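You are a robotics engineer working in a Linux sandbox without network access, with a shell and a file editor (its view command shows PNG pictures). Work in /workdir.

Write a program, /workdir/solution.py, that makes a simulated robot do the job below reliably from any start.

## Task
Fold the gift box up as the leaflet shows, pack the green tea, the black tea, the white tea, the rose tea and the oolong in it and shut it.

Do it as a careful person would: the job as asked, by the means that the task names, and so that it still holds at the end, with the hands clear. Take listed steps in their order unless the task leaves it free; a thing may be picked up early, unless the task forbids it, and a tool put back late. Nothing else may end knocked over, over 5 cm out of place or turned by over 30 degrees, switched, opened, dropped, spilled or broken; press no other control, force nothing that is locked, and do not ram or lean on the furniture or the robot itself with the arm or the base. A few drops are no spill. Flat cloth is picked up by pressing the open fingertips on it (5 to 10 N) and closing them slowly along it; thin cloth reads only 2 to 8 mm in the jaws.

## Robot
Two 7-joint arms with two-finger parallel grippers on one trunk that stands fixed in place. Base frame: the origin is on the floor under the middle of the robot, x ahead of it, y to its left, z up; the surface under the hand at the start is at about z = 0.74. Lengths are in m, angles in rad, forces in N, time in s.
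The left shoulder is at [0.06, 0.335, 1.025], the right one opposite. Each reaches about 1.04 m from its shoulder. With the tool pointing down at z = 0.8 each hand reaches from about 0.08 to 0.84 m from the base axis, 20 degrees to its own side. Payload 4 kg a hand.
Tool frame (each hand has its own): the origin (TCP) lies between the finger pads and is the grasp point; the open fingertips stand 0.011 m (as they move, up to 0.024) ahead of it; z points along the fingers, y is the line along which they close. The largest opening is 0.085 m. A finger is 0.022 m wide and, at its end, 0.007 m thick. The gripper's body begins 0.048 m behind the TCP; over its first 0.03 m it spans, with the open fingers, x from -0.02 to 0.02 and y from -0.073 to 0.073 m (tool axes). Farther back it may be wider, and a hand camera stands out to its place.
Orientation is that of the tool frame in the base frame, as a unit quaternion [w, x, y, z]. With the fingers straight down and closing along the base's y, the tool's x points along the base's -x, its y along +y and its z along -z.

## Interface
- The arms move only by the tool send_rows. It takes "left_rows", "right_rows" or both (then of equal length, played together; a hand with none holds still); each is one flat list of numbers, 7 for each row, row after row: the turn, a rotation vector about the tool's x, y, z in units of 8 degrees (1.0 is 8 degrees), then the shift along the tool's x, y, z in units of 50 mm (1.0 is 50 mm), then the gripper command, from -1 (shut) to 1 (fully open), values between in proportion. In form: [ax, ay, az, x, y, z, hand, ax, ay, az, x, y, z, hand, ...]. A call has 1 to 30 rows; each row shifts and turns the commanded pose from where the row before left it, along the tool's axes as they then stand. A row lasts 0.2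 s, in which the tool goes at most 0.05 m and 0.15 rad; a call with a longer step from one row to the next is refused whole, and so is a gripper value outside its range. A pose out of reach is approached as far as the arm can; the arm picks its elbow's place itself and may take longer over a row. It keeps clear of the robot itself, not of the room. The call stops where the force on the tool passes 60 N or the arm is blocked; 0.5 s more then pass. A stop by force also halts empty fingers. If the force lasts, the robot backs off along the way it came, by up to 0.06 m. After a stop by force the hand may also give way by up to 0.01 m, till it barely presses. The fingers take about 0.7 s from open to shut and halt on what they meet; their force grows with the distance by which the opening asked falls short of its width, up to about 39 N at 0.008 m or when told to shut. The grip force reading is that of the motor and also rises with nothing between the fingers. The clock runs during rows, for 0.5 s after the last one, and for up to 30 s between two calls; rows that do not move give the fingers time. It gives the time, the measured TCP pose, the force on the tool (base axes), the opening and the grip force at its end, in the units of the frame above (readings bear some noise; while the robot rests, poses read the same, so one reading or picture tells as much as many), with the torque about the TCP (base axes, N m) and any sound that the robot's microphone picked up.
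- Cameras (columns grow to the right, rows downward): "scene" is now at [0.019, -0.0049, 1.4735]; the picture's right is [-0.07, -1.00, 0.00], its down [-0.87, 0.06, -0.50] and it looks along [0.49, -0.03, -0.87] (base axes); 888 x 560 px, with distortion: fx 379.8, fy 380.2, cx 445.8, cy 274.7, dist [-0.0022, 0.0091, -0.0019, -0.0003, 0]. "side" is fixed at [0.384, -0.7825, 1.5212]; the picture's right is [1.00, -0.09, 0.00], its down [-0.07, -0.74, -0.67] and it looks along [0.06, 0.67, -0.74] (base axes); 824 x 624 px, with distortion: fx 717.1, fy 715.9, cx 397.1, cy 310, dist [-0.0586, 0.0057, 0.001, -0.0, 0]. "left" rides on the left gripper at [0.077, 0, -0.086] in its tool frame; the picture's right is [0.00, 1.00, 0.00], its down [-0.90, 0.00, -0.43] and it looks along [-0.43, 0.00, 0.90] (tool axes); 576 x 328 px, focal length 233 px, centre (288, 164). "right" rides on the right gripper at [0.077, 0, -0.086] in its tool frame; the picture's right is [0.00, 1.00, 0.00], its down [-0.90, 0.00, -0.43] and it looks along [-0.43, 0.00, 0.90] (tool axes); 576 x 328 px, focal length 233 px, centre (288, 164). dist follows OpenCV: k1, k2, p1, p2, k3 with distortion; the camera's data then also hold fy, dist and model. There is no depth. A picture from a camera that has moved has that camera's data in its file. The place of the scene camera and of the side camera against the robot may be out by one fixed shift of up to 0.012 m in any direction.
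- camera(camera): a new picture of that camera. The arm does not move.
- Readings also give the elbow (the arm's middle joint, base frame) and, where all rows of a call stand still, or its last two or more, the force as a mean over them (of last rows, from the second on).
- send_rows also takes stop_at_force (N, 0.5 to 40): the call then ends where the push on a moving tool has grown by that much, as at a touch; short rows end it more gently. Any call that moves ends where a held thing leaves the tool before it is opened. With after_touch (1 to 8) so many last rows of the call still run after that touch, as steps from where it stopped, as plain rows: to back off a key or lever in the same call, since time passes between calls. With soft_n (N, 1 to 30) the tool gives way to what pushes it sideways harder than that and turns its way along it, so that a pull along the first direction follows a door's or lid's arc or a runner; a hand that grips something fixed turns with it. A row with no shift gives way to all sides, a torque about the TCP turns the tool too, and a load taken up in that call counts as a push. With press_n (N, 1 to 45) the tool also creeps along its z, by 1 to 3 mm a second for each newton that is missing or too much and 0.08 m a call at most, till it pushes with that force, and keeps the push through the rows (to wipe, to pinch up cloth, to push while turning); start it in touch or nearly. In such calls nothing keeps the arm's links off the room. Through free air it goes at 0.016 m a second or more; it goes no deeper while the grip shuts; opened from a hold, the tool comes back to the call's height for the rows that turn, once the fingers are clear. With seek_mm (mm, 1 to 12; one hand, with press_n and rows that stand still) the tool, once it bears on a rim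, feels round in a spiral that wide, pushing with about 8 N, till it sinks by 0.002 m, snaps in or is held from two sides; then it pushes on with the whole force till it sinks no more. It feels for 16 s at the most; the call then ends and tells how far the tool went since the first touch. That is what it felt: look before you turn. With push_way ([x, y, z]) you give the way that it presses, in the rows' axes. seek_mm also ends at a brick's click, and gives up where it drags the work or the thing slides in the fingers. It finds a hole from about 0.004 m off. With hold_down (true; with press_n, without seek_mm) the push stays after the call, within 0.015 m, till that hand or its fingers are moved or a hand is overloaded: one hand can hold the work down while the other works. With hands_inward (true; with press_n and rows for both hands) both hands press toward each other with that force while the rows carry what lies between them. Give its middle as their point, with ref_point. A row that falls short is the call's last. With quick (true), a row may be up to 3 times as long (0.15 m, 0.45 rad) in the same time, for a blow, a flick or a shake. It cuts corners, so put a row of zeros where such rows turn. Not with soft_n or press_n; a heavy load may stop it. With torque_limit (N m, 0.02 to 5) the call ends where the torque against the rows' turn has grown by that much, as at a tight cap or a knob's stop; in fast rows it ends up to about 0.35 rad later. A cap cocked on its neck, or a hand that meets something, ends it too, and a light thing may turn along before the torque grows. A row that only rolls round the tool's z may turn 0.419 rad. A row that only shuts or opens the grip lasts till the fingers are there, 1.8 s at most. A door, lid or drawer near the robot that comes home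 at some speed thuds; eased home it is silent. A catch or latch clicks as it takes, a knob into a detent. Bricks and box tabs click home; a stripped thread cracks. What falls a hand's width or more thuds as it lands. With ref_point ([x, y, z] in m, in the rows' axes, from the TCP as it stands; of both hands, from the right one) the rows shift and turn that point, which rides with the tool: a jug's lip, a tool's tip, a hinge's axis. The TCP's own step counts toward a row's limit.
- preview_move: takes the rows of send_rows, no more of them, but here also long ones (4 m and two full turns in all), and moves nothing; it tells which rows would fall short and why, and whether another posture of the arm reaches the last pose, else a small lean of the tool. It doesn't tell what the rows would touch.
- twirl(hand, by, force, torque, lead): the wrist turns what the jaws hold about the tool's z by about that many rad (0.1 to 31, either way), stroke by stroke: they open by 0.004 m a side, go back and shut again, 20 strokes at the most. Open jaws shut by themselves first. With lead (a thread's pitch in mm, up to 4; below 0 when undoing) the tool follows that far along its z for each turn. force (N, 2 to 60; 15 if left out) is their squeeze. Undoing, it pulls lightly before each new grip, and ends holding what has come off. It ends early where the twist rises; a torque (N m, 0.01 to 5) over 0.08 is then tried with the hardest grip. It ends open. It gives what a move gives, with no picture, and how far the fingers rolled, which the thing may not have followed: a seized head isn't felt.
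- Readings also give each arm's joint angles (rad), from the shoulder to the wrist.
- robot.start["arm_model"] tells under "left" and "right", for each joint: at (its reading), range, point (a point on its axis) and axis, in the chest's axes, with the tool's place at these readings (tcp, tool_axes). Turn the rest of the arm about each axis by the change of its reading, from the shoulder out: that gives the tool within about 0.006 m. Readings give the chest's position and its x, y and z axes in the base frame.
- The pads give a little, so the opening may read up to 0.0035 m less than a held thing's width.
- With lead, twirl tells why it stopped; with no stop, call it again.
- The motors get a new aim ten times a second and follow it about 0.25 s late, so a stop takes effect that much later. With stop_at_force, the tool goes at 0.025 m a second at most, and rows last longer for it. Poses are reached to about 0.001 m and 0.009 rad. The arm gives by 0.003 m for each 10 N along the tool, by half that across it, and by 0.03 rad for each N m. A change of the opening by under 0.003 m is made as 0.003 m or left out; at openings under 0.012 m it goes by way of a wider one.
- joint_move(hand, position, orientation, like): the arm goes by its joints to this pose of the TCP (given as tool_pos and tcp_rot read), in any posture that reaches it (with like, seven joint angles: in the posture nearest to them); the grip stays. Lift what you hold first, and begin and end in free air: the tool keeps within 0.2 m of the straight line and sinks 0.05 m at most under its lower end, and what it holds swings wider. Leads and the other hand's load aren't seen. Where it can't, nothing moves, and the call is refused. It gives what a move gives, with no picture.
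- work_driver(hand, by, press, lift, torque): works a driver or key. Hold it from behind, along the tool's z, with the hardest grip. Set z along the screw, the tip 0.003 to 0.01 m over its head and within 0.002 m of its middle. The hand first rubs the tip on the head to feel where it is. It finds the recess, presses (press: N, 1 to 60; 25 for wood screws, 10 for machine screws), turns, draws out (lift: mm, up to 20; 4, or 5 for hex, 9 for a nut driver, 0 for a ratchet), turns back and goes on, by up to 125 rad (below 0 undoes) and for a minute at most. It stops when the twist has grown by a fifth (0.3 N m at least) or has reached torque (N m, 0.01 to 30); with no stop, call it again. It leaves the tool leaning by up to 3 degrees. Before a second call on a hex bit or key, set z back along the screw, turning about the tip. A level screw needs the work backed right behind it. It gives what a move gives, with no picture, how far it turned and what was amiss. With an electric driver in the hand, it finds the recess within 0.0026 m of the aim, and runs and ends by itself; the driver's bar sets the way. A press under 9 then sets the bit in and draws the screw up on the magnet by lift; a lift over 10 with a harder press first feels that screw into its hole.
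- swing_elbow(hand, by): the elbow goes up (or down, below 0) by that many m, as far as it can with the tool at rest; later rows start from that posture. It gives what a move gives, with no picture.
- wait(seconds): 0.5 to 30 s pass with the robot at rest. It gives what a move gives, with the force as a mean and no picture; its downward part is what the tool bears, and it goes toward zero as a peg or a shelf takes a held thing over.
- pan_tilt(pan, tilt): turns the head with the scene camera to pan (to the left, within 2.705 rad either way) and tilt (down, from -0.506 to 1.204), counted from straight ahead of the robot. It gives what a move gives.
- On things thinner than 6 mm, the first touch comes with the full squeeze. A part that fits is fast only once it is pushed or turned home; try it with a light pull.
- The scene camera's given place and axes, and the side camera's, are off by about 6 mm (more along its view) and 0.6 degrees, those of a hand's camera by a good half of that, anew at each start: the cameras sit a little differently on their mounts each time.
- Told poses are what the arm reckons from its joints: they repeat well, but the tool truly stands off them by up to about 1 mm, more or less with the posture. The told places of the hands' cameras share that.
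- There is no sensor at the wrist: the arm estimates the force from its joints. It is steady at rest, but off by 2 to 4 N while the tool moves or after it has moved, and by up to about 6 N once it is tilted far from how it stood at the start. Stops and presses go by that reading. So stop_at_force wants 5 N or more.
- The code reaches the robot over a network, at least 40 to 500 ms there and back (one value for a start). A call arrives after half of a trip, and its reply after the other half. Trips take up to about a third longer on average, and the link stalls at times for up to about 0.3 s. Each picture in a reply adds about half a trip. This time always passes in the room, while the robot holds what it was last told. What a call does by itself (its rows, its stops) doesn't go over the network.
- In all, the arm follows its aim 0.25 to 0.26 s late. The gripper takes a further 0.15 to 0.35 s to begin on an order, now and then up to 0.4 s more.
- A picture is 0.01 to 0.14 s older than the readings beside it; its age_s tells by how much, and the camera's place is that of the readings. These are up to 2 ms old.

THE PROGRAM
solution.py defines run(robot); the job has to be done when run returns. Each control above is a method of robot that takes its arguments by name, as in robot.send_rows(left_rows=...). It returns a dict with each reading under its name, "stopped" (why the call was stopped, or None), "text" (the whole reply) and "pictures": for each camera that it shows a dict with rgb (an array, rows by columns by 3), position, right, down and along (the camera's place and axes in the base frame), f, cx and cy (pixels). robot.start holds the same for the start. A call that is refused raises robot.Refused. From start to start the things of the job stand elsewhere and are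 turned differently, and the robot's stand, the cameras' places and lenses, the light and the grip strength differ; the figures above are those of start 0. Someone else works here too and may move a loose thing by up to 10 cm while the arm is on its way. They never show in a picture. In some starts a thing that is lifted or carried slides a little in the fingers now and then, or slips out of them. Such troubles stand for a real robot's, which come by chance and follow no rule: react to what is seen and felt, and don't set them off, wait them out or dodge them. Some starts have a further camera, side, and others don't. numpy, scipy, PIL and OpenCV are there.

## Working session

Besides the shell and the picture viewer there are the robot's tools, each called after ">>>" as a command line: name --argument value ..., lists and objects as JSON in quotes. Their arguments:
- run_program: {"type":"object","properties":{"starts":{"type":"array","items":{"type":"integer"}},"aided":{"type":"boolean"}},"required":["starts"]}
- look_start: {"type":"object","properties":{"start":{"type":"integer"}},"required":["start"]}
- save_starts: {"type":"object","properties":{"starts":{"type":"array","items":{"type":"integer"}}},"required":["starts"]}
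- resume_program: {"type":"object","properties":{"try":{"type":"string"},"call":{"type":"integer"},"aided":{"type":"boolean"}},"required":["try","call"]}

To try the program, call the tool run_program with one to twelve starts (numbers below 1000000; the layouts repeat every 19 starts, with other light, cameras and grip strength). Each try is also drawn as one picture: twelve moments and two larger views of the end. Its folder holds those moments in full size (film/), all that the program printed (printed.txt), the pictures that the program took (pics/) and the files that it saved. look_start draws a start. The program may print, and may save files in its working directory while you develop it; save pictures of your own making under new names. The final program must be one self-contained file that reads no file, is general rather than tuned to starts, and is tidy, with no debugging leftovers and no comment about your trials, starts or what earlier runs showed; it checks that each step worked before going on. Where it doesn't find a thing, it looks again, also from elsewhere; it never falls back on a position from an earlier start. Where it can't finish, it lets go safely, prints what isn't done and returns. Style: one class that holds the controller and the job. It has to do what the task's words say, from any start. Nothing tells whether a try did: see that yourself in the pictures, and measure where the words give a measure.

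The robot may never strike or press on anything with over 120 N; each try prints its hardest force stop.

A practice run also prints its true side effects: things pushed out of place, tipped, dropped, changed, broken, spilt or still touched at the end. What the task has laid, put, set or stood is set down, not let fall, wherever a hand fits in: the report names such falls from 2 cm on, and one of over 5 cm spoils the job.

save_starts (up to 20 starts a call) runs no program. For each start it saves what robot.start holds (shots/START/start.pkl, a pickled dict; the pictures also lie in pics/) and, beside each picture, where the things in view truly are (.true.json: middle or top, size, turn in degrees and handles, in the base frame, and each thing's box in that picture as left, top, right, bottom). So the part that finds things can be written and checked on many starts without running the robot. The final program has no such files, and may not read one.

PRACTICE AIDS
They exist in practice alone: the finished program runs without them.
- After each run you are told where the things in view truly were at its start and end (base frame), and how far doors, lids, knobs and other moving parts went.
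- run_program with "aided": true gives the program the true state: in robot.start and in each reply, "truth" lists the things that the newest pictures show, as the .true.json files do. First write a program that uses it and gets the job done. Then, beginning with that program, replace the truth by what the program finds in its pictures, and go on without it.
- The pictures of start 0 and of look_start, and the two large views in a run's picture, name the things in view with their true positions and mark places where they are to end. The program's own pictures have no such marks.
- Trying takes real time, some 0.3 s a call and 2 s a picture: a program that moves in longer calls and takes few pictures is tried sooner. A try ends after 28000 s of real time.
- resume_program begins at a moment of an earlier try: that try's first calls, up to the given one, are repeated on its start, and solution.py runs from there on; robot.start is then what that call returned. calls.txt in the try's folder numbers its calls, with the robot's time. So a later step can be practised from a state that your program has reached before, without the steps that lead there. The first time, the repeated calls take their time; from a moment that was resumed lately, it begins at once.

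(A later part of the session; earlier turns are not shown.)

View /tmp/m.png

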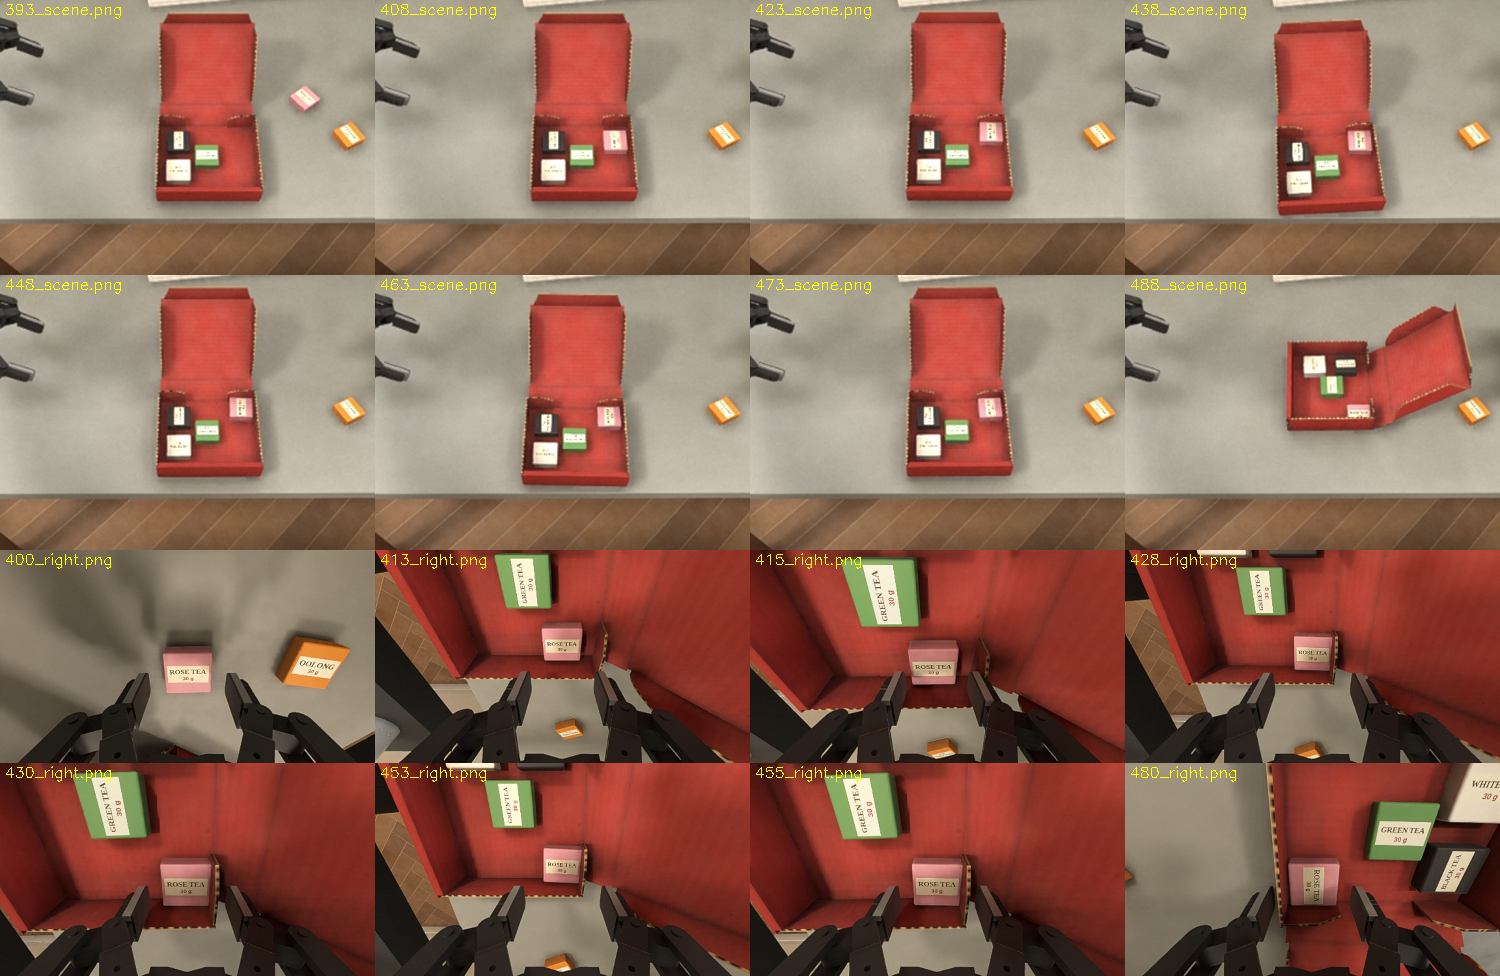

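```bash
cd /workdir
cat v/see.py; cat v/t21.py
```

```text
    # ------------------------------------------------------------------ model of the box

    @staticmethod
    def trace_rim():
        """The edges of all panels of the flat blank, and points along them."""
        outlines = [np.array(outline, np.float32) for _, outline in PANELS.values()]
        edges, points = [], []
        for panel, corners in enumerate(outlines):
            for a, b in zip(corners, np.roll(corners, -1, 0)):
                length = np.linalg.norm(b - a)
                normal = np.array([b[1] - a[1], a[0] - b[0]]) / length
                normal *= np.sign(normal @ (a - corners.mean(0)))
                beyond = ((a + b) / 2 + normal / 2).tolist()
                cut = all(cv2.pointPolygonTest(other, beyond, False) < 0 for other in outlines)
                edges.append((panel, [(*a, 0), (*b, 0), (*b, 2 * HALF), (*a, 2 * HALF)], (*normal, 0), cut))
                count = max(1, int(length / 5))
                for along in (np.arange(count) + 0.5) / count:
                    u, v = a + along * (b - a)
                    if not (u < -170 and 28 < abs(v) < 72):     # the tabs are not modelled
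                        points.append((panel, (u, v, HALF), (*normal, 0)))
        columns = [np.array(column) for column in (*zip(*edges), *zip(*points))]
        return SimpleNamespace(**dict(zip(
            ("edge_panel", "edge_quad", "edge_normal", "edge_cut", "panel", "point", "normal"), columns)))

    def state(self):
        return np.concatenate([self.pose, list(self.angle.values()), self.mounts.ravel()])

    def adopt(self, state):
        self.pose = np.array([*state[:2], wrapped(state[2])])
        self.angle.update(zip(PANELS, state[ANGLES]))
        self.mounts = state[MOUNTS].reshape(-1, 6).copy()

    @staticmethod
    def panel_frames(state):
        """Rotations and shifts that take the panels from the flat blank to the base frame."""
        frames = {"floor": (yawed(state[2]), placed(state[POSE], (0, 0, 0)))}
        for (name, (parent, outline)), angle in zip(PANELS.items(), state[ANGLES]):
            if parent:
                (u0, v0), (u1, v1), (u2, v2) = outline[0], outline[1], outline[-1]
                axis = np.array([u2 - u0, v2 - v0, 0]) / np.hypot(u2 - u0, v2 - v0)
                bend = turn(axis * np.sign(axis[0] * (v1 - v0) - axis[1] * (u1 - u0)), angle)
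                pivot = np.array([u0, v0, HALF])
                rot, shift = frames[parent]
                frames[name] = (rot @ bend, shift + rot @ (pivot - bend @ pivot))
        return tuple(np.array(part) for part in zip(*frames.values()))

    def rim_points(self, state):
        """Points along the panels' edges, with the outward normals of edge and inner face."""
        rots, shifts = (part[self.rim.panel] for part in self.panel_frames(state))
        return (np.einsum("nij,nj->ni", rots, self.rim.point) + shifts,
                np.einsum("nij,nj->ni", rots, self.rim.normal), rots[:, :, 2])

    # ------------------------------------------------------------------ seeing

    def take(self, camera):
        return self.view_of(camera, self.robot.camera(camera=camera)["pictures"][camera])

    @staticmethod
    def view_of(camera, picture):
        """A picture with what is worked out from it once: how red it is, and, at twice its size,
        how far each pixel speaks for or against a face of the card."""
        rgb = np.asarray(picture["rgb"], np.float32)
        excess = rgb[..., 0] - rgb[..., 1]
        red = excess / (rgb[..., 0] + rgb[..., 1] + 6)
        card = np.clip((cv2.resize(red, None, fx=2, fy=2) - 0.31) / 0.1, -1, 1)
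        return SimpleNamespace(
            index=CAMERAS.index(camera), picture=picture, rgb=rgb, excess=excess, red=red, card=card,
            origin=1000 * np.array(picture["position"]),
            axes=np.array([picture["right"], picture["down"], picture["along"]]))

    @staticmethod
    def project(view, points, state):
        mount = state[MOUNTS].reshape(-1, 6)[view.index]
        seen = ((points - view.origin) @ view.axes.T + mount[3:]) @ turn(mount[:3], 1).T
        depth = np.maximum(seen[..., 2], 20)
        x, y = seen[..., 0] / depth, seen[..., 1] / depth
        lens = view.picture
        if "dist" in lens:
            k1, k2, p1, p2, k3 = lens["dist"]
            r2 = x * x + y * y
            gain = 1 + r2 * (k1 + r2 * (k2 + r2 * k3))
            x, y = (x * gain + 2 * p1 * x * y + p2 * (r2 + 2 * x * x),
                    y * gain + 2 * p2 * x * y + p1 * (r2 + 2 * y * y))
        return np.stack([lens["f"] * x + lens["cx"], lens.get("fy", lens["f"]) * y + lens["cy"]], -1)

    @staticmethod
    def sample(image, pixels, outside=np.nan, how=cv2.INTER_LINEAR):
        return cv2.remap(image, pixels.astype(np.float32), None, how, borderValue=(outside,) * 3)

    def draw(self, view, state, frames):
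        """Labels of the box as a camera would see it, at twice the picture's size: each face has
        the number of its panel plus one."""
        def drawn(points):
            return np.round(16 * (2 * self.project(view, points, state) + 0.5)).astype(np.int32)

        rim, (rots, shifts) = self.rim, frames
        quads = np.einsum("nij,nkj->nki", rots[rim.edge_panel], rim.edge_quad) + shifts[rim.edge_panel, None]
        pixels = drawn(quads)
        sight = view.origin - quads[:, 0]
        facing = np.einsum("nij,nj,ni->n", rots[rim.edge_panel], rim.edge_normal, sight) > 0
        edges = [np.flatnonzero(rim.edge_panel == panel) for panel in range(len(PANELS))]
        centres = np.array([quads[own].mean((0, 1)) for own in edges])
        order = np.lexsort((-np.linalg.norm(centres - view.origin, axis=1), centres[:, 2] > TABLE + 5))
        labels = np.zeros(view.card.shape, np.uint8)
        for panel in order.tolist():
            own = edges[panel]
            for edge in own[facing[own]]:
                cv2.fillConvexPoly(labels, pixels[edge], CUT if rim.edge_cut[edge] else panel + 1, shift=4)
            corner = 3 if rots[panel][:, 2] @ sight[own[0]] > 0 else 0
            cv2.fillConvexPoly(labels, pixels[own, corner], panel + 1, shift=4)
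            if panel == LID and not corner:
                cv2.fillConvexPoly(labels, drawn(LID_PRINT @ rots[panel].T + shifts[panel]), CUT, shift=4)
        return labels

    def overlap(self, views, state):
        """How well the faces of the box cover what is red in the pictures, and nothing else."""
        frames, total = self.panel_frames(state), 0
        for view in views:
            faces = cv2.inRange(self.draw(view, state, frames), 1, CUT - 1)
            total += cv2.mean(view.card, faces)[0] * cv2.countNonZero(faces)
        return total

    def scan(self, views, state, name, values):
        """The state with one unknown set to the value that fits best."""
        trials = np.tile(state, (len(values) + 1, 1))
        trials[1:, UNKNOWNS.index(name)] = values
        return max(trials, key=lambda trial: self.overlap(views, trial))

    def find_edges(self, view, state, reach):
        """Where the red faces end in a picture, up to reach pixels from where they should."""
        points, normals, faces = self.rim_points(state)
        side = np.sign(((view.origin - points) * faces).sum(1))[:, None]
        points = points + HALF * side * faces
        pixels = self.project(view, points, state)
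        along = self.project(view, points + np.cross(faces, normals), state) - pixels
        out = along[:, ::-1] * (1, -1) / (np.linalg.norm(along, axis=1, keepdims=True) + 1e-9)
        out *= np.sign(((self.project(view, points + normals, state) - pixels) * out).sum(1))[:, None]

        def across_edge(steps):
            return pixels[:, None] + np.array(steps)[:, None] * out[:, None]

        labels = self.sample(self.draw(view, state, self.panel_frames(state)),
                             2 * across_edge([-1.5, 1.2, 2.5, 4]) + 0.5, 0, cv2.INTER_NEAREST)
        steps = np.arange(-reach - 2, reach + 2.1, 0.5)
        excess, red = (self.sample(image, across_edge(steps)) for image in (view.excess, view.red))
        due = ((labels[:, 0] == self.rim.panel + 1) & np.isin(labels[:, 1:], (0, CUT)).all(1)
               & np.isfinite(excess).all(1))
        drop = np.nan_to_num(excess[:, :-4] - excess[:, 4:])
        rows, steepest = np.arange(len(drop))[:, None], drop.argmax(1)[:, None]
        near = np.clip(steepest, 2, drop.shape[1] - 3) + np.arange(-2, 3)
        weight = np.maximum(drop[rows, near] - drop[rows, steepest] / 2, 1e-9)
        offset = (weight * steps[2:-2][near]).sum(1) / weight.sum(1)
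        inner, outer = red[rows[:, 0], near[:, 0]], red[rows[:, 0], near[:, 4] + 4]
        found = due & (near[:, 2] == steepest[:, 0]) & (inner > 0.27) & (inner - outer > 0.16)
        return SimpleNamespace(due=due.sum(), found=found, side=side[found], out=out[found],
                               pixels=(pixels + offset[:, None] * out)[found])

    def refine(self, views, state, spread, reaches=(6, 3, 2)):
        """Fit the outline of the box to the pictures; spread tells how far each unknown may be off.
        Gives the state and the share of the outline that the pictures bear out."""
        prior, free = state, np.flatnonzero(spread)
        for reach in reaches:
            seen = [self.find_edges(view, state, reach) for view in views]

            def misses(trial):
                points, _, faces = self.rim_points(trial)
                return np.concatenate([
                    ((self.project(view, (points[edges.found] + HALF * edges.side * faces[edges.found]), trial)
                      - edges.pixels) * edges.out).sum(1) for view, edges in zip(views, seen)])

            miss = misses(state)
            slopes = np.stack([misses(state + 1e-3 * np.eye(len(state))[k]) - miss for k in free], 1) / 1e-3
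            change = np.zeros(len(free))
            for _ in range(6):
                weight = 1 / (1 + ((miss + slopes @ change) / (reach / 4)) ** 2) ** 2
                change = -np.linalg.solve(
                    slopes.T @ (slopes * weight[:, None]) + np.diag(spread[free] ** -2.0),
                    slopes.T @ (weight * miss) + (state - prior)[free] / spread[free] ** 2)
            state = state.copy()
            state[free] += change
        return state, (np.abs(misses(state)) < 0.8).sum() / max(1, sum(edges.due for edges in seen))

    def top_view(self, view, corner, size, cell, height):
        """A picture redrawn as seen from above: rows go along x and columns along y from a corner."""
        x, y = (start + cell * np.arange(length // cell) for start, length in zip(corner, size))
        points = np.stack([*np.meshgrid(x, y, indexing="ij"), np.full((len(x), len(y)), TABLE + height)], -1)
        return self.sample(view.rgb, self.project(view, points, self.state()), 0)

    def find_blank(self, view):
        """State with the flat blank on the largest red patch of the table, or None."""
        corner, cell = np.array([100, -600]), 4
        rgb = self.top_view(view, corner, (850, 1200), cell, 2 * HALF)
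        red = (rgb[..., 0] - rgb[..., 1] > 0.3 * (rgb[..., 0] + rgb[..., 1] + 6)).astype(np.uint8)
        count, _, stats, centres = cv2.connectedComponentsWithStats(red)
        if count < 2 or stats[1:, 4].max() * cell ** 2 < 60000:
            return None
        centre = corner + cell * centres[1 + stats[1:, 4].argmax()][::-1]
        trials = np.tile(self.state(), (120, 1))
        trials[:, 2] = np.arange(-180, 180, 3)
        trials[:, :2] = centre - BLANK_MIDDLE * np.transpose(cos_sin(trials[:, 2]))
        return max(trials, key=lambda trial: self.overlap([view], trial))

    def find_table_edge(self, view):
        """x of the table's front edge, where its colour ends on both sides of the blank."""
        colour = np.log(self.top_view(view, (120, -480), (300, 960), 2, 0) + 4)
        step = np.linalg.norm(colour[4:] - colour[:-4], axis=2)
        rows = np.flatnonzero(np.median(step, axis=1) > 0.15)
        if not len(rows):
            raise RuntimeError("the table's edge is not in view")
        return 120 + 2 * rows[-1] + 2

    def colours_from_above(self, view, corner, size, cell, height):
        """Log brightness, red/green and blue/green in a window of the table, and its pixels' places."""
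        red, green, blue = np.log(self.top_view(view, corner, size, cell, height + 1) + 8).transpose(2, 0, 1)
        return np.dstack([green, red - green, blue - green]), corner + cell * np.dstack(np.indices(red.shape))

    @staticmethod
    def mean_colour(colour, cell, yaw, *patches):
        """Mean colour of some rectangles (u, v, du, dv) that lie round each pixel, turned by yaw."""
        grid = cell * np.arange(-(32 // cell), 32 // cell + 1)
        (x, y), (c, s) = np.meshgrid(grid, grid, indexing="ij"), cos_sin(yaw)
        kernel = sum(np.clip((du - abs(c * x + s * y - u)) / cell + 0.5, 0, 1)
                     * np.clip((dv - abs(c * y - s * x - v)) / cell + 0.5, 0, 1) for u, v, du, dv in patches)
        return cv2.filter2D(colour, -1, (kernel / kernel.sum()).astype(np.float32))

    @staticmethod
    def tea_score(rims, bands, tint):
        """How much like a tea a place looks, given the steps of colour at its four sides and its
        tint at some spots."""
        edges = np.linalg.norm(rims, axis=3)
        edges /= edges + 0.15
        miss = np.linalg.norm((bands - np.float32(tint)) * TINT_WEIGHT, axis=3).max(0)
        return edges.min(0) + edges.mean(0) - 2 * np.maximum(miss, 0.12)

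    def rule_out(self, scores, colour, places):
        """Spoil the scores of places at the picture's border, off the table, on the lid, or twice
        found empty."""
        span = 78 // int(round(places[1, 0, 0] - places[0, 0, 0]))
        unseen = cv2.blur(np.float32(colour[..., 0] < 2.1), (span, span)) > 0.03
        refuted = sum(np.linalg.norm(places - place, axis=2) < 20 for place in self.empty) > 1
        depth = places[..., 0] - self.table_edge
        u, v = np.moveaxis((places - self.pose[:2]) @ yawed(self.pose[2])[:2, :2], 2, 0)
        scores[..., unseen | (depth < 0) | (depth > 470) | ((abs(u - 200) < 115) & (abs(v) < 105)) | refuted] = -9
        return scores

    def find_teas(self, view, corner, size, cell, turn_step):
        """The teas in a window of the table: each is a bright label between two bands of its
        colour, with an edge on all four sides."""
        colour, places = self.colours_from_above(view, corner, size, cell, TEA_HEIGHT)
        table = np.median(colour[colour[..., 1] < 0.5], axis=0)
        scores, labels, found = [], [], {}
        for yaw in range(0, 180, turn_step):
            mean = partial(self.mean_colour, colour, cell, yaw)
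            label = mean((0, 0, 8, 16))
            bands = [mean((u, -12, 3.5, 6), (u, 12, 3.5, 6)) - label for u in (-17, 17)]
            rims = [mean((20 * k, 0, 2, 19)) - mean((24 * k, 0, 2, 19)) for k in (-1, 1)]
            rims += [mean((-16, 20 * k, 5, 2), (16, 20 * k, 5, 2))
                     - mean((-16, 24 * k, 5, 2), (16, 24 * k, 5, 2)) for k in (-1, 1)]
            dull = (2 * np.clip(table[0] - 0.1 - label[..., 0], 0, 1)
                    + np.linalg.norm(label[..., 1:] - table[1:], axis=2))
            scores.append([self.tea_score(rims, bands, tint) - dull for tint in TEAS.values()])
            labels.append(label)
        scores = self.rule_out(np.array(scores), colour, places)
        for _ in TEAS:
            turns, kind, row, column = np.unravel_index(scores.argmax(), scores.shape)
            name = list(TEAS)[kind]
            if scores.max() > 0.72 - 0.7 * np.linalg.norm(TEAS[name] * TINT_WEIGHT):
                if scores.max() > SURE:
                    self.labels[view.index].append(labels[turns][row, column])
                found[name] = Tea(*places[row, column], turns * turn_step, "face up", scores.max())
                scores[:, :, np.linalg.norm(places - places[row, column], axis=2) < 36] = -9
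            scores[:, kind] = -9
        return found

    def find_tumbled(self, view, name, centre, radius):
        """The best match near a point for a tea whose label does not show."""
        return max((self.find_plain(view, name, lie, centre, radius) for lie in ("face down", "on edge")),
                   key=lambda tea: tea.score)

    def find_plain(self, view, name, lie, centre, radius):
        """The best match for a plain rectangle of a tea's colour; it scores a little less than a tea
        with a label."""
        height, [(du, dv)] = LIES[lie]
        colour, places = self.colours_from_above(
            view, np.subtract(centre, radius + 32), (2 * radius + 64,) * 2, 2, height)
        tint = TEAS[name] + np.median(self.labels[view.index] or sum(self.labels, []), axis=0)
        scores = []
        for yaw in range(0, 180, 10):
            mean = partial(self.mean_colour, colour, 2, yaw)
            bands = [mean((u * du, v * dv, du / 4, dv / 4)) for u in (-0.6, 0, 0.6) for v in (-0.6, 0, 0.6)]
            rims = [mean((k * (du - 2), 0, 2, dv - 3)) - mean((k * (du + 2), 0, 2, dv - 3)) for k in (-1, 1)]
            rims += [mean((0, k * (dv - 2), du - 3, 2)) - mean((0, k * (dv + 2), du - 3, 2)) for k in (-1, 1)]
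            scores.append(self.tea_score(rims, bands, tint) - 0.2)
        scores = self.rule_out(np.array(scores), colour, places)
        scores[:, np.linalg.norm(places - centre, axis=2) > radius] = -9
        for other in self.teas.keys() - {name}:
            scores[:, np.linalg.norm(places - self.teas[other][:2], axis=2) < 25] = -9
        turns, row, column = np.unravel_index(scores.argmax(), scores.shape)
        return Tea(*places[row, column], 10 * turns, lie, scores.max())

    def fit_tea(self, view, tea):
        """The pose of a tea made exact by the edges of its top and of its label."""
        height, rectangles = LIES[tea.lie]
        along, steps = np.linspace(-0.8, 0.8, 7), np.arange(-6, 6.1, 0.75)
        probes = np.array([[[(k * (du + side), a * dv, height) for a in along] for side in (-1, 1)]
                           for du, dv in rectangles for k in (-1, 1)]
                          + [[[(a * du, k * (dv + side), height) for a in along] for side in (-1, 1)]
                             for du, dv in rectangles for k in (-1, 1)])
        trials = [np.add(tea[:3], (x, y, yaw)) for x in steps for y in steps for yaw in range(-8, 9, 2)]
        points = np.array([placed(trial, probes.reshape(-1, 3)) for trial in trials])
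        colour = np.log(self.sample(view.rgb, self.project(view, points, self.state()), 0) + 8)
        inner, outer = colour.reshape(len(trials), *probes.shape).mean(3).transpose(2, 0, 1, 3)
        return trials[np.sqrt(np.linalg.norm(inner - outer, axis=2)).sum(1).argmax()]

from off import *
P='/workdir/runs/087_start31/pics/'
def vw(j,n):
    f=glob.glob(P+f'{n}_*.png')[0]; cam=f.split('_')[-1][:-4]; pic=json.load(open(f[:-3]+'json'))
    return j.view_of(cam,dict(pic,rgb=cv2.imread(f)[:,:,::-1]))
j=job(); j.pose=np.array([420,-54,0.])
first=sorted(glob.glob(P+'*_scene.png'))
j.table_edge=j.find_table_edge(vw(j,first[3].split('/')[-1][:3])); print('edge',j.table_edge)
ims=[]
for n in (351,352,354,355,368,369,371,372,383,384,386,387,398,399,401,402,413,414,416,417):
    v=vw(j,n)
    t=(j.teas_on_table(v) if v.index==0 else j.find_teas(v,(220,-254),(400,400),2,15)).get('white tea')
    print(n,CAMERAS[v.index],t and (t.x,t.y,t.yaw,round(float(t.score),2)))
    if n in(368,371,369,372): ims.append(j.top_view(v,(220,-254),(400,400),1,17).astype(np.uint8) if v.index else j.top_view(v,(400,154),(400,400),1,17).astype(np.uint8))
sheet(ims,4)
```

```bash
cd /workdir; ls v; cat v/tea.py; cat v/off.py; cat v/t21.py
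```

```text
aid.py
aid0.py
bak079
drop.py
ed.py
fold.py
head.py
job.py
look.py
mk.sh
motion.py
off.py
proto.py
res.py
sab.py
see.py
see0.py
skew.py
sol_076.py
sol_085.py
sol_087.py
sol_090.py
sol_098.py
t1.py
t10.py
t11.py
t12.py
t13.py
t14.py
t15.py
t16.py
t17.py
t18.py
t19.py
t2.py
t20.py
t21.py
t3.py
t4.py
t5.py
t6.py
t7.py
t8.py
t9.py
tea.py
    # ------------------------------------------------------------------ teas

    def in_box_frame(self, tea, pose=None):
        """(u, v) of a tea's pose, seen from the box or from another pose."""
        return seen_from(self.pose if pose is None else pose, (*tea[:2], TABLE))[:2]

    def in_the_way(self, tea, path, margin=0):
        """Whether a tea lies where the blank and the hands beside it pass on a path."""
        places = [self.in_box_frame(tea, pose) for pose in path]
        return any(-220 - margin < u < 360 + margin and abs(v) < 195 + margin for u, v in places)

    def is_packed(self, name):
        """Whether a tea lies flat in a slot, clear of where the lid's wings come down."""
        if name not in self.teas:
            return False
        tea = self.teas[name]
        return (np.linalg.norm(self.in_box_frame(tea) - SLOTS, axis=1).min() < 12
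                and abs(wrapped(tea.yaw - self.pose[2], 90)) < 20 and tea.lie != "on edge"
                and np.abs(seen_from(self.pose, placed(tea, TEA_RIM))[:, 1]).max() < 83)

    def reaches(self, hand, waypoint):
        wrist = waypoint[0] - WRIST * waypoint[1][:, 2]
        return REACH[0] < np.linalg.norm(wrist - SHOULDER[hand]) < REACH[1]

    def on_tea(self, frame, tilt, lift, opening, rows=1):
        """Waypoint with the jaws round a tea that is lifted so far off the table; the frame's yaw
        is the azimuth of the hand's camera."""
        place, rot, _, _ = self.at((0, 0, 7 + lift), hand_down(0, tilt), TEA_WIDTH, frame=frame)
        return place, rot, opening, rows

    def choose_grip(self, hand, name):
        """(frame, tilt, opening) of the grip on a tea that leaves the hand the most room."""
        x, y, yaw, lie, _ = self.teas[name]
        high = LIES[lie][0] - TEA_HEIGHT
        things = [self.rim_points(self.state())[0]]
        things += [placed(tea, TEA_RIM) for other, tea in self.teas.items() if other != name]
        things = np.vstack(things)
        grips = []
        for quarter in range(-1, 3):
            azimuth = 180 + 90 * SIGN[hand] * (1 + quarter) + wrapped(yaw, 90)
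            if SIGN[hand] * (azimuth - 180) < -10 or (lie == "on edge" and abs(wrapped(azimuth - yaw, 180)) > 45):
                continue
            for tilt in (0, 12, -12, 22, -22):
                frame = (x, y, azimuth)
                if not all(self.reaches(hand, self.on_tea(frame, tilt, high + lift, 0)) for lift in (0, 70)):
                    continue
                place, rot, _, _ = self.on_tea(frame, tilt, high, 0)
                side, gap, ahead = ((things - place) @ rot).T
                height = finger_length(TEA_WIDTH) - ahead
                for opening in (64, 54):
                    room = np.max([
                        side - np.interp(height, (38, 45, 100, 105), (11, 14, 20, 99)),
                        -side - np.interp(height, (38, 45, 100, 105), (11, 14, 20, 56)),
                        abs(gap) - np.interp(height, (0, 35, 42), (opening / 2 + 8, opening / 2 + 13, 75)),
                        -4 * height], axis=0).min()
                    score = min(room, 10) - abs(quarter) - abs(tilt) / 8 - (64 - opening) / 4
                    grips.append((score, frame, tilt, opening))
        if not grips:
            raise RuntimeError(f"the {name} is out of reach")
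        return max(grips, key=lambda grip: grip[0])[1:]

    def holds_tea(self, hand):
        return self.opening(hand) < TEA_WIDTH + 4 and self.reply[hand + "_grip_force"] > 8

    def move_tea(self, hand, name, route):
        """Pick a tea up and set it down flat; route gives its (frame, lift) on the way and at the
        end from the frame in which it is gripped."""
        frame, tilt, opening = self.choose_grip(hand, name)
        lie, grip, tip = self.teas[name].lie, TEA_WIDTH - 4, 0

        def jaws(frame, lift, opening, rows=1, lean=0):
            return self.on_tea(frame, tilt + lean, LIES[lie][0] - TEA_HEIGHT + lift, opening, rows)

        self.approach({hand: jaws(frame, 120, opening)})
        for lift in (65, 19):
            self.go(hand, jaws(frame, lift, opening, 2), step=25)
            frame = self.sight_tea(hand, name, frame)
        if lie == "on edge":    # grip it clear of the side that it has tumbled over, and tip it at the end
            u, v = self.in_box_frame(frame)
            frame = (*placed(self.pose, (u, v + 5 * np.sign(v * (abs(v) - 91.5)), 0))[:2], frame[2])
            tip = 35 if tilt < 0 else -35
        floor = 2 * HALF * self.is_inside(frame)
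        self.go(hand, jaws(frame, 19, opening), jaws(frame, floor, opening, 2))
        if self.measured(hand)[0][2] > self.aim[hand][0][2] + 5:
            raise RuntimeError(f"a finger has landed on something beside the {name}")
        self.go(hand, jaws(frame, floor, grip, 5))
        if not self.holds_tea(hand):
            self.empty.append(self.teas.pop(name)[:2])
            raise RuntimeError(f"the jaws have missed the {name}")
        *way, (goal, floor) = route(frame)
        self.carrying = True
        del self.teas[name]
        try:
            self.go(hand, *(jaws(spot, lift, grip) for spot, lift in way), step=30)
            self.go(hand, jaws(goal, floor + 6, grip, 1, tip), jaws(goal, floor - 0.3, grip, 2, tip), step=15)
        finally:
            self.dropped[name] = self.measured(hand)[0][:2]
            self.carrying = False
        self.go(hand, jaws(goal, floor, 51, 4, tip), jaws(goal, 70, 51, 1, tip), step=25)
        if lie == "face up":
            del self.dropped[name]

    def is_inside(self, tea):
        u, v = self.in_box_frame(tea)
        return abs(u) < 80 and abs(v) < 90

    def set_aside(self, name, path):
        """Carry a tea to the nearest free place that is out of the way."""
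        tea = self.teas[name]
        others = [other[:2] for key, other in self.teas.items() if key != name]
        spots = [np.array([x, y], float) for x in range(int(self.table_edge) + 70, 660, 15)
                 for y in range(-450, 451, 15)]
        hand = "left" if self.in_box_frame(tea)[1] > 0 else "right"
        spots = [spot for spot in spots if not self.in_the_way(spot, path, 20)
                 and self.in_box_frame(spot, path[-1])[1] * SIGN[hand] > 0
                 and dist(spot, SHOULDER[hand][:2]) > 310 and all(dist(spot, other) > 85 for other in others)]
        if not spots:
            raise RuntimeError(f"there is no free place for the {name}")
        spot = min(spots, key=lambda spot: dist(spot, tea[:2]))

        def route(frame):
            goal = (*spot, frame[2])
            lift = 51 if self.is_inside(frame) else 24
            return [(frame, lift), (goal, lift), (goal, 0)]

        self.move_tea(hand, name, route)
        if tea.lie != "on edge":
            self.teas[name] = tea._replace(x=spot[0], y=spot[1])

    def pack_tea(self, name):
        """Carry a tea round to the box's side, low over its wall and down into a free slot."""
        if name not in self.teas:
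            self.search_tea(name)
            if self.is_packed(name):
                return
        tea = self.teas[name]
        if tea.lie == "on edge":
            return self.set_aside(name, [self.pose])
        v = self.in_box_frame(tea)[1]
        hand = "left" if v > 0 else "right"
        others = [self.in_box_frame(other) for key, other in self.teas.items() if key != name]
        free = [slot for slot in SLOTS if all(np.abs(other - slot).max() > 46 for other in others)]
        if not free:
            raise RuntimeError(f"there is no free place in the box for the {name}")
        # The middle is filled first, so that no tea is carried over another.
        slot = max(free, key=lambda slot: (slot[1] == 0, slot[1] * SIGN[hand]))

        def spot(u, v):
            return (*placed(self.pose, (u, v, 0))[:2], self.pose[2] + 180 + 90 * SIGN[hand])

        def route(frame):
            if self.is_inside(frame):
                way = [(frame, 26), (spot(*slot), 26)]
            else:
                lift = 24 if abs(v) > 150 else 51
                way = [(frame, lift), ((*spot(slot[0], 180 * SIGN[hand])[:2], frame[2]), lift),
                       (spot(slot[0], 180 * SIGN[hand]), lift), (spot(slot[0], 140 * SIGN[hand]), 51),
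                       (spot(*slot), 51)]
            return way + [(spot(*slot), 2 * HALF)]

        self.move_tea(hand, name, route)

    # ------------------------------------------------------------------ placing the blank

    def slide_path(self):
        """Poses that lead the blank to its place without its reaching farther back than it has to."""
        corners = [(u, v, 0) for _, outline in PANELS.values() for u, v in outline]
        path = np.linspace(self.pose, self.place, 9)
        back = np.array([placed(pose, corners)[:, 0].max() for pose in path])
        path[:, 0] -= np.maximum(0, back - max(back[0], back[-1]))
        return path

    def slide_blank(self, path):
        """Hold the flat blank lightly by its edges between a pad of each hand, and slide it along
        the path as far as they reach."""
        def pad(hand, grip, pose, gap, z, rows=1):
            side = SIGN[hand]
            return self.at((grip[0], side * (grip[1] + gap), z), hand_down(0, 14, 90 * side), 30, rows,
                           (0, -15 * side, 0), pose)

        def reach(grip):
            within = [all(self.reaches(hand, pad(hand, grip, pose, 9, z)) for hand in HANDS for z in (0, 50))
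                      for pose in path]
            return (within + [False]).index(False)

        def both(stages, step):
            self.move({hand: [pad(hand, grip, *stage) for stage in stages] for hand in HANDS}, step)

        grip = max(EDGE_GRIPS, key=reach) if max(self.angle.values()) < 8 else WING_GRIP
        path = path[:reach(grip)]
        if len(path) < 2:
            raise RuntimeError("the blank is out of reach")
        self.begin({hand: pad(hand, grip, path[0], 9, 50) for hand in HANDS})
        both([(path[0], 9, 5), (path[0], 9, -1.5, 2), (path[0], -4, -1.5, 3)], 25)
        self.pose = path[-1].copy()
        both([(pose, -4, -1.5) for pose in path[1:]], 15)
        both([(path[-1], 8, -1.5, 3), (path[-1], 8, 50)], 25)

"""offline harness: builds the class from the parts"""
import pickle,json,time,glob,sys
exec("".join(open('/workdir/v/'+f).read() for f in ('head.py','motion.py','see.py','look.py','fold.py','tea.py','job.py')))
np.set_printoptions(precision=1,suppress=True,linewidth=200)
class R0: start=pickle.load(open('/workdir/shots/0/start.pkl','rb')); Refused=KeyError
def job(): j=GiftBoxJob(R0); j.pose=np.zeros(3); return j
def things(t): return {x['name']:x for x in (t['things'] if isinstance(t,dict) else t)}
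def tpose(t,k=0): return np.array([1000*t['centre'][0],1000*t['centre'][1],t['yaw']+k])

SHORT = {"front wall": "A", "wall top": "B", "inner wall": "C", "back wall": "D", "lid": "E", "flap": "F"}
def short(n): return SHORT.get(n) or "".join(w[0] for w in n.split())
def hinge_name(n): return n[9:].replace("lid wing", "wing").replace("lid flap", "flap")
def load(run):
    d=pickle.load(open(f'/workdir/runs/{run}/data.pkl','rb')); f=sorted(x for x in glob.glob(f'/workdir/runs/{run}/pics/*.png') if not x.split('/')[-1].startswith('000'))
    f=f[-len(d):] if len(f)>len(d) else f
    for v,x in zip(d,f): assert v['cam'] in x.split('/')[-1],(v['cam'],x); v['file']=x
    return d
def view(j,v): return j.view_of(v['cam'],dict(v['pic'],rgb=cv2.imread(v['file'])[:,:,::-1]))
def overlay(j,v,state=None,z=1):
    state=j.state() if state is None else state
    im=cv2.resize(v.rgb.astype(np.uint8),None,fx=2,fy=2,interpolation=cv2.INTER_CUBIC); L=j.draw(v,state,j.panel_frames(state)); m=((L>0)&(L<255)).astype(np.uint8)
    e=cv2.morphologyEx(L,cv2.MORPH_GRADIENT,np.ones((2,2)))>0; im2=im.copy(); im2[e]=(0,255,255)
    ys,xs=np.nonzero(L); a,b,c,d=max(ys.min()-15,0),ys.max()+15,max(xs.min()-15,0),xs.max()+15
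    return im[a:b,c:d],im2[a:b,c:d]
def sheet(ims,cols,out='/tmp/m.png'):
    H=max(i.shape[0] for i in ims); W=max(i.shape[1] for i in ims); R=-(-len(ims)//cols); S=np.zeros((R*H,cols*W,3),np.uint8)
    for k,i in enumerate(ims): S[k//cols*H:k//cols*H+i.shape[0],k%cols*W:k%cols*W+i.shape[1]]=i
    cv2.imwrite(out,S[:,:,::-1])
from off import *
P='/workdir/runs/087_start31/pics/'
def vw(j,n):
    f=glob.glob(P+f'{n}_*.png')[0]; cam=f.split('_')[-1][:-4]; pic=json.load(open(f[:-3]+'json'))
    return j.view_of(cam,dict(pic,rgb=cv2.imread(f)[:,:,::-1]))
j=job(); j.pose=np.array([420,-54,0.])
first=sorted(glob.glob(P+'*_scene.png'))
j.table_edge=j.find_table_edge(vw(j,first[3].split('/')[-1][:3])); print('edge',j.table_edge)
ims=[]
for n in (351,352,354,355,368,369,371,372,383,384,386,387,398,399,401,402,413,414,416,417):
    v=vw(j,n)
    t=(j.teas_on_table(v) if v.index==0 else j.find_teas(v,(220,-254),(400,400),2,15)).get('white tea')
    print(n,CAMERAS[v.index],t and (t.x,t.y,t.yaw,round(float(t.score),2)))
    if n in(368,371,369,372): ims.append(j.top_view(v,(220,-254),(400,400),1,17).astype(np.uint8) if v.index else j.top_view(v,(400,154),(400,400),1,17).astype(np.uint8))
sheet(ims,4)
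```

```bash
cd /workdir; cat v/look.py; cat v/job.py
```

```text
    # ------------------------------------------------------------------ looking

    def spread(self, place, panels=(), mounts=0):
        """How far each unknown may be off: the box's place, the panels just folded, the mounts."""
        angles = [10 if name in panels else 1.5 if abs(angle) > 5 else 0.3 for name, angle in self.angle.items()]
        return np.concatenate([(place, place, place / 3), angles, mounts * MOUNT_PLAY])

    def view_from_above(self, hand, x, y, camera):
        """Picture of the table round a point, taken by a hand from as near over it as it gets."""
        place, rot = np.array([x, y, TABLE + 215]) + 30 * yawed(camera)[:, 0], hand_down(camera)
        while np.linalg.norm(place - WRIST * rot[:, 2] - SHOULDER[hand]) > REACH[1]:
            place[:2] += (SHOULDER[hand] - place)[:2] / 100
        self.approach({hand: (place, rot, OPEN, 1), OTHER[hand]: self.parked(OTHER[hand])})
        return self.take(hand)

    def fit_mounts(self, views):
        state = self.scan_pose([view for view in views if view.index], self.state(), 30)
        state, share = self.refine(views, state, self.spread(20, mounts=1), (16, 10, 6, 3, 2, 2))
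        if share > 0.6:
            self.adopt(state)
        return share > 0.6

    def calibrate(self):
        """Look at the flat blank from several sides, to tell its place from how the cameras sit."""
        for _ in range(3):
            middle = placed(self.pose, (BLANK_MIDDLE, 0, 0))[:2]
            views = [self.view_from_above(hand, *middle, 180 + SIGN[hand] * aside)
                     for hand in HANDS for aside in (10, 110)]
            self.park()
            if self.fit_mounts(views + [self.take(camera) for camera in CAMERAS]):
                return
            self.search_blank()
        raise RuntimeError("the blank does not look as it should")

    def search_blank(self):
        for pan in (0, 0.5, -0.5):
            self.robot.pan_tilt(pan=pan, tilt=HEAD_TILT)
            state = self.find_blank(self.take("scene"))
            if pan:
                self.robot.pan_tilt(pan=0, tilt=HEAD_TILT)
            if state is not None:
                return self.adopt(state)
        raise RuntimeError("the blank is not in view")

    def survey(self):
        for hand in filter(self.is_twisted, HANDS):
            self.park_by_joints(hand)
        self.park()
        self.search_blank()
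        self.calibrate()
        view = self.take("scene")
        self.table_edge = self.find_table_edge(view)
        self.teas = self.teas_on_table(view)

    def teas_on_table(self, view):
        return self.find_teas(view, (self.table_edge - 30, -540), (530, 1080), 3, 15)

    def scan_pose(self, views, state, reach, count=21):
        for index, span in enumerate((reach, reach, reach / 3)):
            state = self.scan(views, state, UNKNOWNS[index], state[index] + np.linspace(-span, span, count))
        return state

    def fit_box(self, views, expected):
        """Fit the box to pictures, given the angles that the panels just folded should have; it is
        sought in ever wider bounds till the pictures bear it out."""
        before, after = self.state(), self.state()
        after[[UNKNOWNS.index(name) for name in expected]] = list(expected.values())
        fits = []
        for reach in (0, 30, 150):
            for state in (after, before) if expected else (before,):
                for scale in (1, 1 / 3):
                    if reach:
                        state = self.scan_pose(views, state, reach * scale)
                    for name in expected:
                        state = self.scan(views, state, name, np.arange(-48, 135, 6))
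                state, share = self.refine(views, state, self.spread(5, expected))
                fits.append((self.overlap(views, state), share, state))
            _, share, state = max(fits, key=lambda fit: fit[0])
            if share > 0.75:
                break
        self.adopt(state)
        return share

    def look(self, expected):
        """Park the hands and see how the box and the teas stand; hidden teas keep their places."""
        self.park()
        views = [self.take(camera) for camera in CAMERAS]
        self.fit_box(views, expected)
        self.teas.update({name: tea for name, tea in self.teas_on_table(views[0]).items()
                          if name not in self.dropped or tea.score > SURE})

    def begin(self, goals):
        """Bring the hands to where their work begins, and see that the box is still in its place."""
        self.approach(goals)
        if self.doubted is not None and np.linalg.norm(self.pose - self.doubted) < 4:
            self.doubted = None     # a second look has borne this place out
            return
        views, state = [self.take(hand) for hand in goals], self.state()
        if (self.refine(views, state, self.spread(2))[1] < 0.25
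                or self.overlap(views, self.scan_pose(views, state, 72, 19)) > 1.01 * self.overlap(views, state)):
            self.doubted = self.pose
            raise LookupError("the box seems to have moved")

    def sight_tea(self, hand, name, frame):
        """The frame of a grip, put right by what the hand sees just over the tea."""
        view, lie, teas = self.take(hand), self.teas[name].lie, []
        if lie == "face up":
            teas = [tea for tea in self.find_teas(view, np.subtract(frame[:2], 75), (150, 150), 2, 10).values()
                    if dist(tea[:2], frame[:2]) < 15]
        if name in self.dropped:
            teas.append(self.find_tumbled(view, name, frame[:2], 28))
        tea = max(teas, key=lambda tea: tea.score, default=None)
        if tea is None or tea.score < FAINT:
            self.empty.append(self.teas.pop(name)[:2])
            raise LookupError(f"the {name} is no longer there")
        if tea.lie != lie:
            self.teas[name] = tea
            raise LookupError(f"the {name} lies {tea.lie}")
        x, y, yaw = self.fit_tea(view, tea)
        return x, y, frame[2] + wrapped(yaw - frame[2], 90)

    def search_tea(self, name):
        """Look for a hidden or dropped tea with both hands in turn: over the box, then beside it."""
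        found = []
        for spots in ((self.pose[:2],) * 2, ((400, 250), (400, -300)), ((600, 200), (600, -250))):
            for hand, (x, y) in zip(HANDS, spots):
                view = self.view_from_above(hand, x, y, 180 + 90 * SIGN[hand])
                found += [self.teas_on_table(self.take("scene")).get(name),
                          self.find_teas(view, (x - 200, y - 200), (400, 400), 2, 15).get(name),
                          name in self.dropped and self.find_tumbled(view, name, self.dropped[name], 130)]
            found = [tea for tea in found if tea and tea.score > FAINT
                     and all(dist(tea[:2], other[:2]) > 25 for other in self.teas.values())]
            if any(tea.score > SURE for tea in found):
                break
        if not found:
            raise RuntimeError(f"the {name} is nowhere to be seen")
        self.teas[name] = max(found, key=lambda tea: tea.score)
        self.park()

    # ------------------------------------------------------------------ the job

    def ear_is_in(self, name):
        return self.angle[name] > 84

    def is_in_place(self):
        return (np.abs(self.pose - self.place + (4, 0, 0)) < (12, 9, 5)).all()

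    def is_shut(self):
        return self.angle["back wall"] + self.angle["lid"] > 176

    def clear_way(self, path):
        """Set aside the teas that are in the way of the folding; tells whether there were any."""
        if self.angle["back wall"] > 30:
            return False
        for name in self.dropped.keys() - self.teas.keys():
            self.search_tea(name)
        names = [name for name, tea in self.teas.items() if self.in_the_way(tea, path)]
        for name in sorted(names, key=lambda name: -abs(self.in_box_frame(self.teas[name])[1])):
            self.set_aside(name, path)
            self.park()
        return bool(names)

    def put_in_place(self, attempt):
        path = self.slide_path()
        if self.clear_way(path):
            return
        if self.angle["front wall"] > 80:
            self.drag_tray()
        else:
            self.slide_blank(path)

    def step(self, what, done, act, expected, tries=3):
        """Repeat an action till a look shows its result, with the box in its place and no tea in
        the way; expected holds the angles that the action should give."""
        attempt = 0
        for _ in range(tries + 7):
            if done() or attempt == tries:
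                break
            folded = {}
            try:
                if not self.is_in_place():
                    self.put_in_place(attempt)
                elif not self.clear_way([self.pose]):
                    folded = expected
                    act(attempt)
            except LookupError as trouble:
                print(f"{what}: {trouble}")
                folded = {}
            except (RuntimeError, self.robot.Refused) as trouble:
                print(f"{what}: {trouble}")
                self.back_off()
            attempt += folded is expected
            self.look(folded)
        if not done():
            raise RuntimeError(f"could not {what}")

    def lay_out(self):
        """Find the things, and slide the blank to where both hands reach all its panels."""
        self.survey()
        self.place[0] = np.clip(self.table_edge + 162, 412, 460)
        self.step("slide the blank into place", self.is_in_place, self.put_in_place, {})
        self.calibrate()

    def fold_tray(self):
        angle = self.angle
        for hand in ("right", "left"):
            self.step(f"fold the {hand} side up", lambda: angle[hand + " side"] > 72,
                      lambda attempt: self.fold_side(hand, attempt),
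                      {hand + " side": 88, hand + " front ear": -20, hand + " back ear": -20})
        for hand in HANDS:
            ears = (hand + " front ear", hand + " back ear")
            self.step(f"fold the {hand} ears in", lambda: all(map(self.ear_is_in, ears)),
                      lambda attempt: self.fold_ears(hand, attempt), dict.fromkeys((hand + " side", *ears), 90))
        front = ("front wall", "wall top", "inner wall")
        self.step("bend the inner wall", lambda: angle["wall top"] + angle["inner wall"] > 45, self.crease_front,
                  dict(zip(front, (0, 25, 35))))
        self.step("roll the inner wall over", lambda: angle["front wall"] > 80, self.roll_front,
                  dict.fromkeys(front, 90))
        angle.update({"wall top": 90, "inner wall": 90})
        self.step("lock the front wall", lambda: self.locked, self.lock_front, {})

    def fold_lid(self):
        angle = self.angle
        for hand in ("right", "left"):
            self.step(f"fold the {hand} wing in", lambda: angle[hand + " wing"] > 80,
                      lambda attempt: self.fold_wing(hand, attempt), {hand + " wing": 87})
        self.place[0] = FLAP_X
        self.step("fold the flap in", lambda: angle["flap"] > 48, self.fold_flap, {"flap": 60}, 4)
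        self.step("raise the back wall", lambda: angle["back wall"] > 30, self.raise_back,
                  {"back wall": 41, "lid": 6, "flap": 60})
        self.place[0] = PACK_X
        self.step("press the front wall home", lambda: self.locked, self.press_front, {})

    def pack(self):
        """Pack the teas, and go through them once more in case one has shifted meanwhile."""
        for name in 2 * list(TEAS):
            self.step(f"pack the {name}", lambda: self.is_packed(name),
                      lambda attempt: self.pack_tea(name), {}, 8)

    def shut(self):
        self.step("shut the lid", self.is_shut, self.shut_lid, {"back wall": 88, "lid": 92, "flap": 90})

    def run(self):
        stages = {"laying the blank out": self.lay_out, "folding the tray": self.fold_tray,
                  "folding the lid": self.fold_lid, "packing the teas": self.pack, "shutting the box": self.shut}
        for index, stage in enumerate(stages.values()):
            try:
                stage()
            except (RuntimeError, self.robot.Refused) as trouble:
                print(f"Stopped: {trouble}. Not done: {', '.join(list(stages)[index:])}.")
                self.back_off()
                return
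        print("The box is folded, packed and shut.")


def run(robot):
    GiftBoxJob(robot).run()
```

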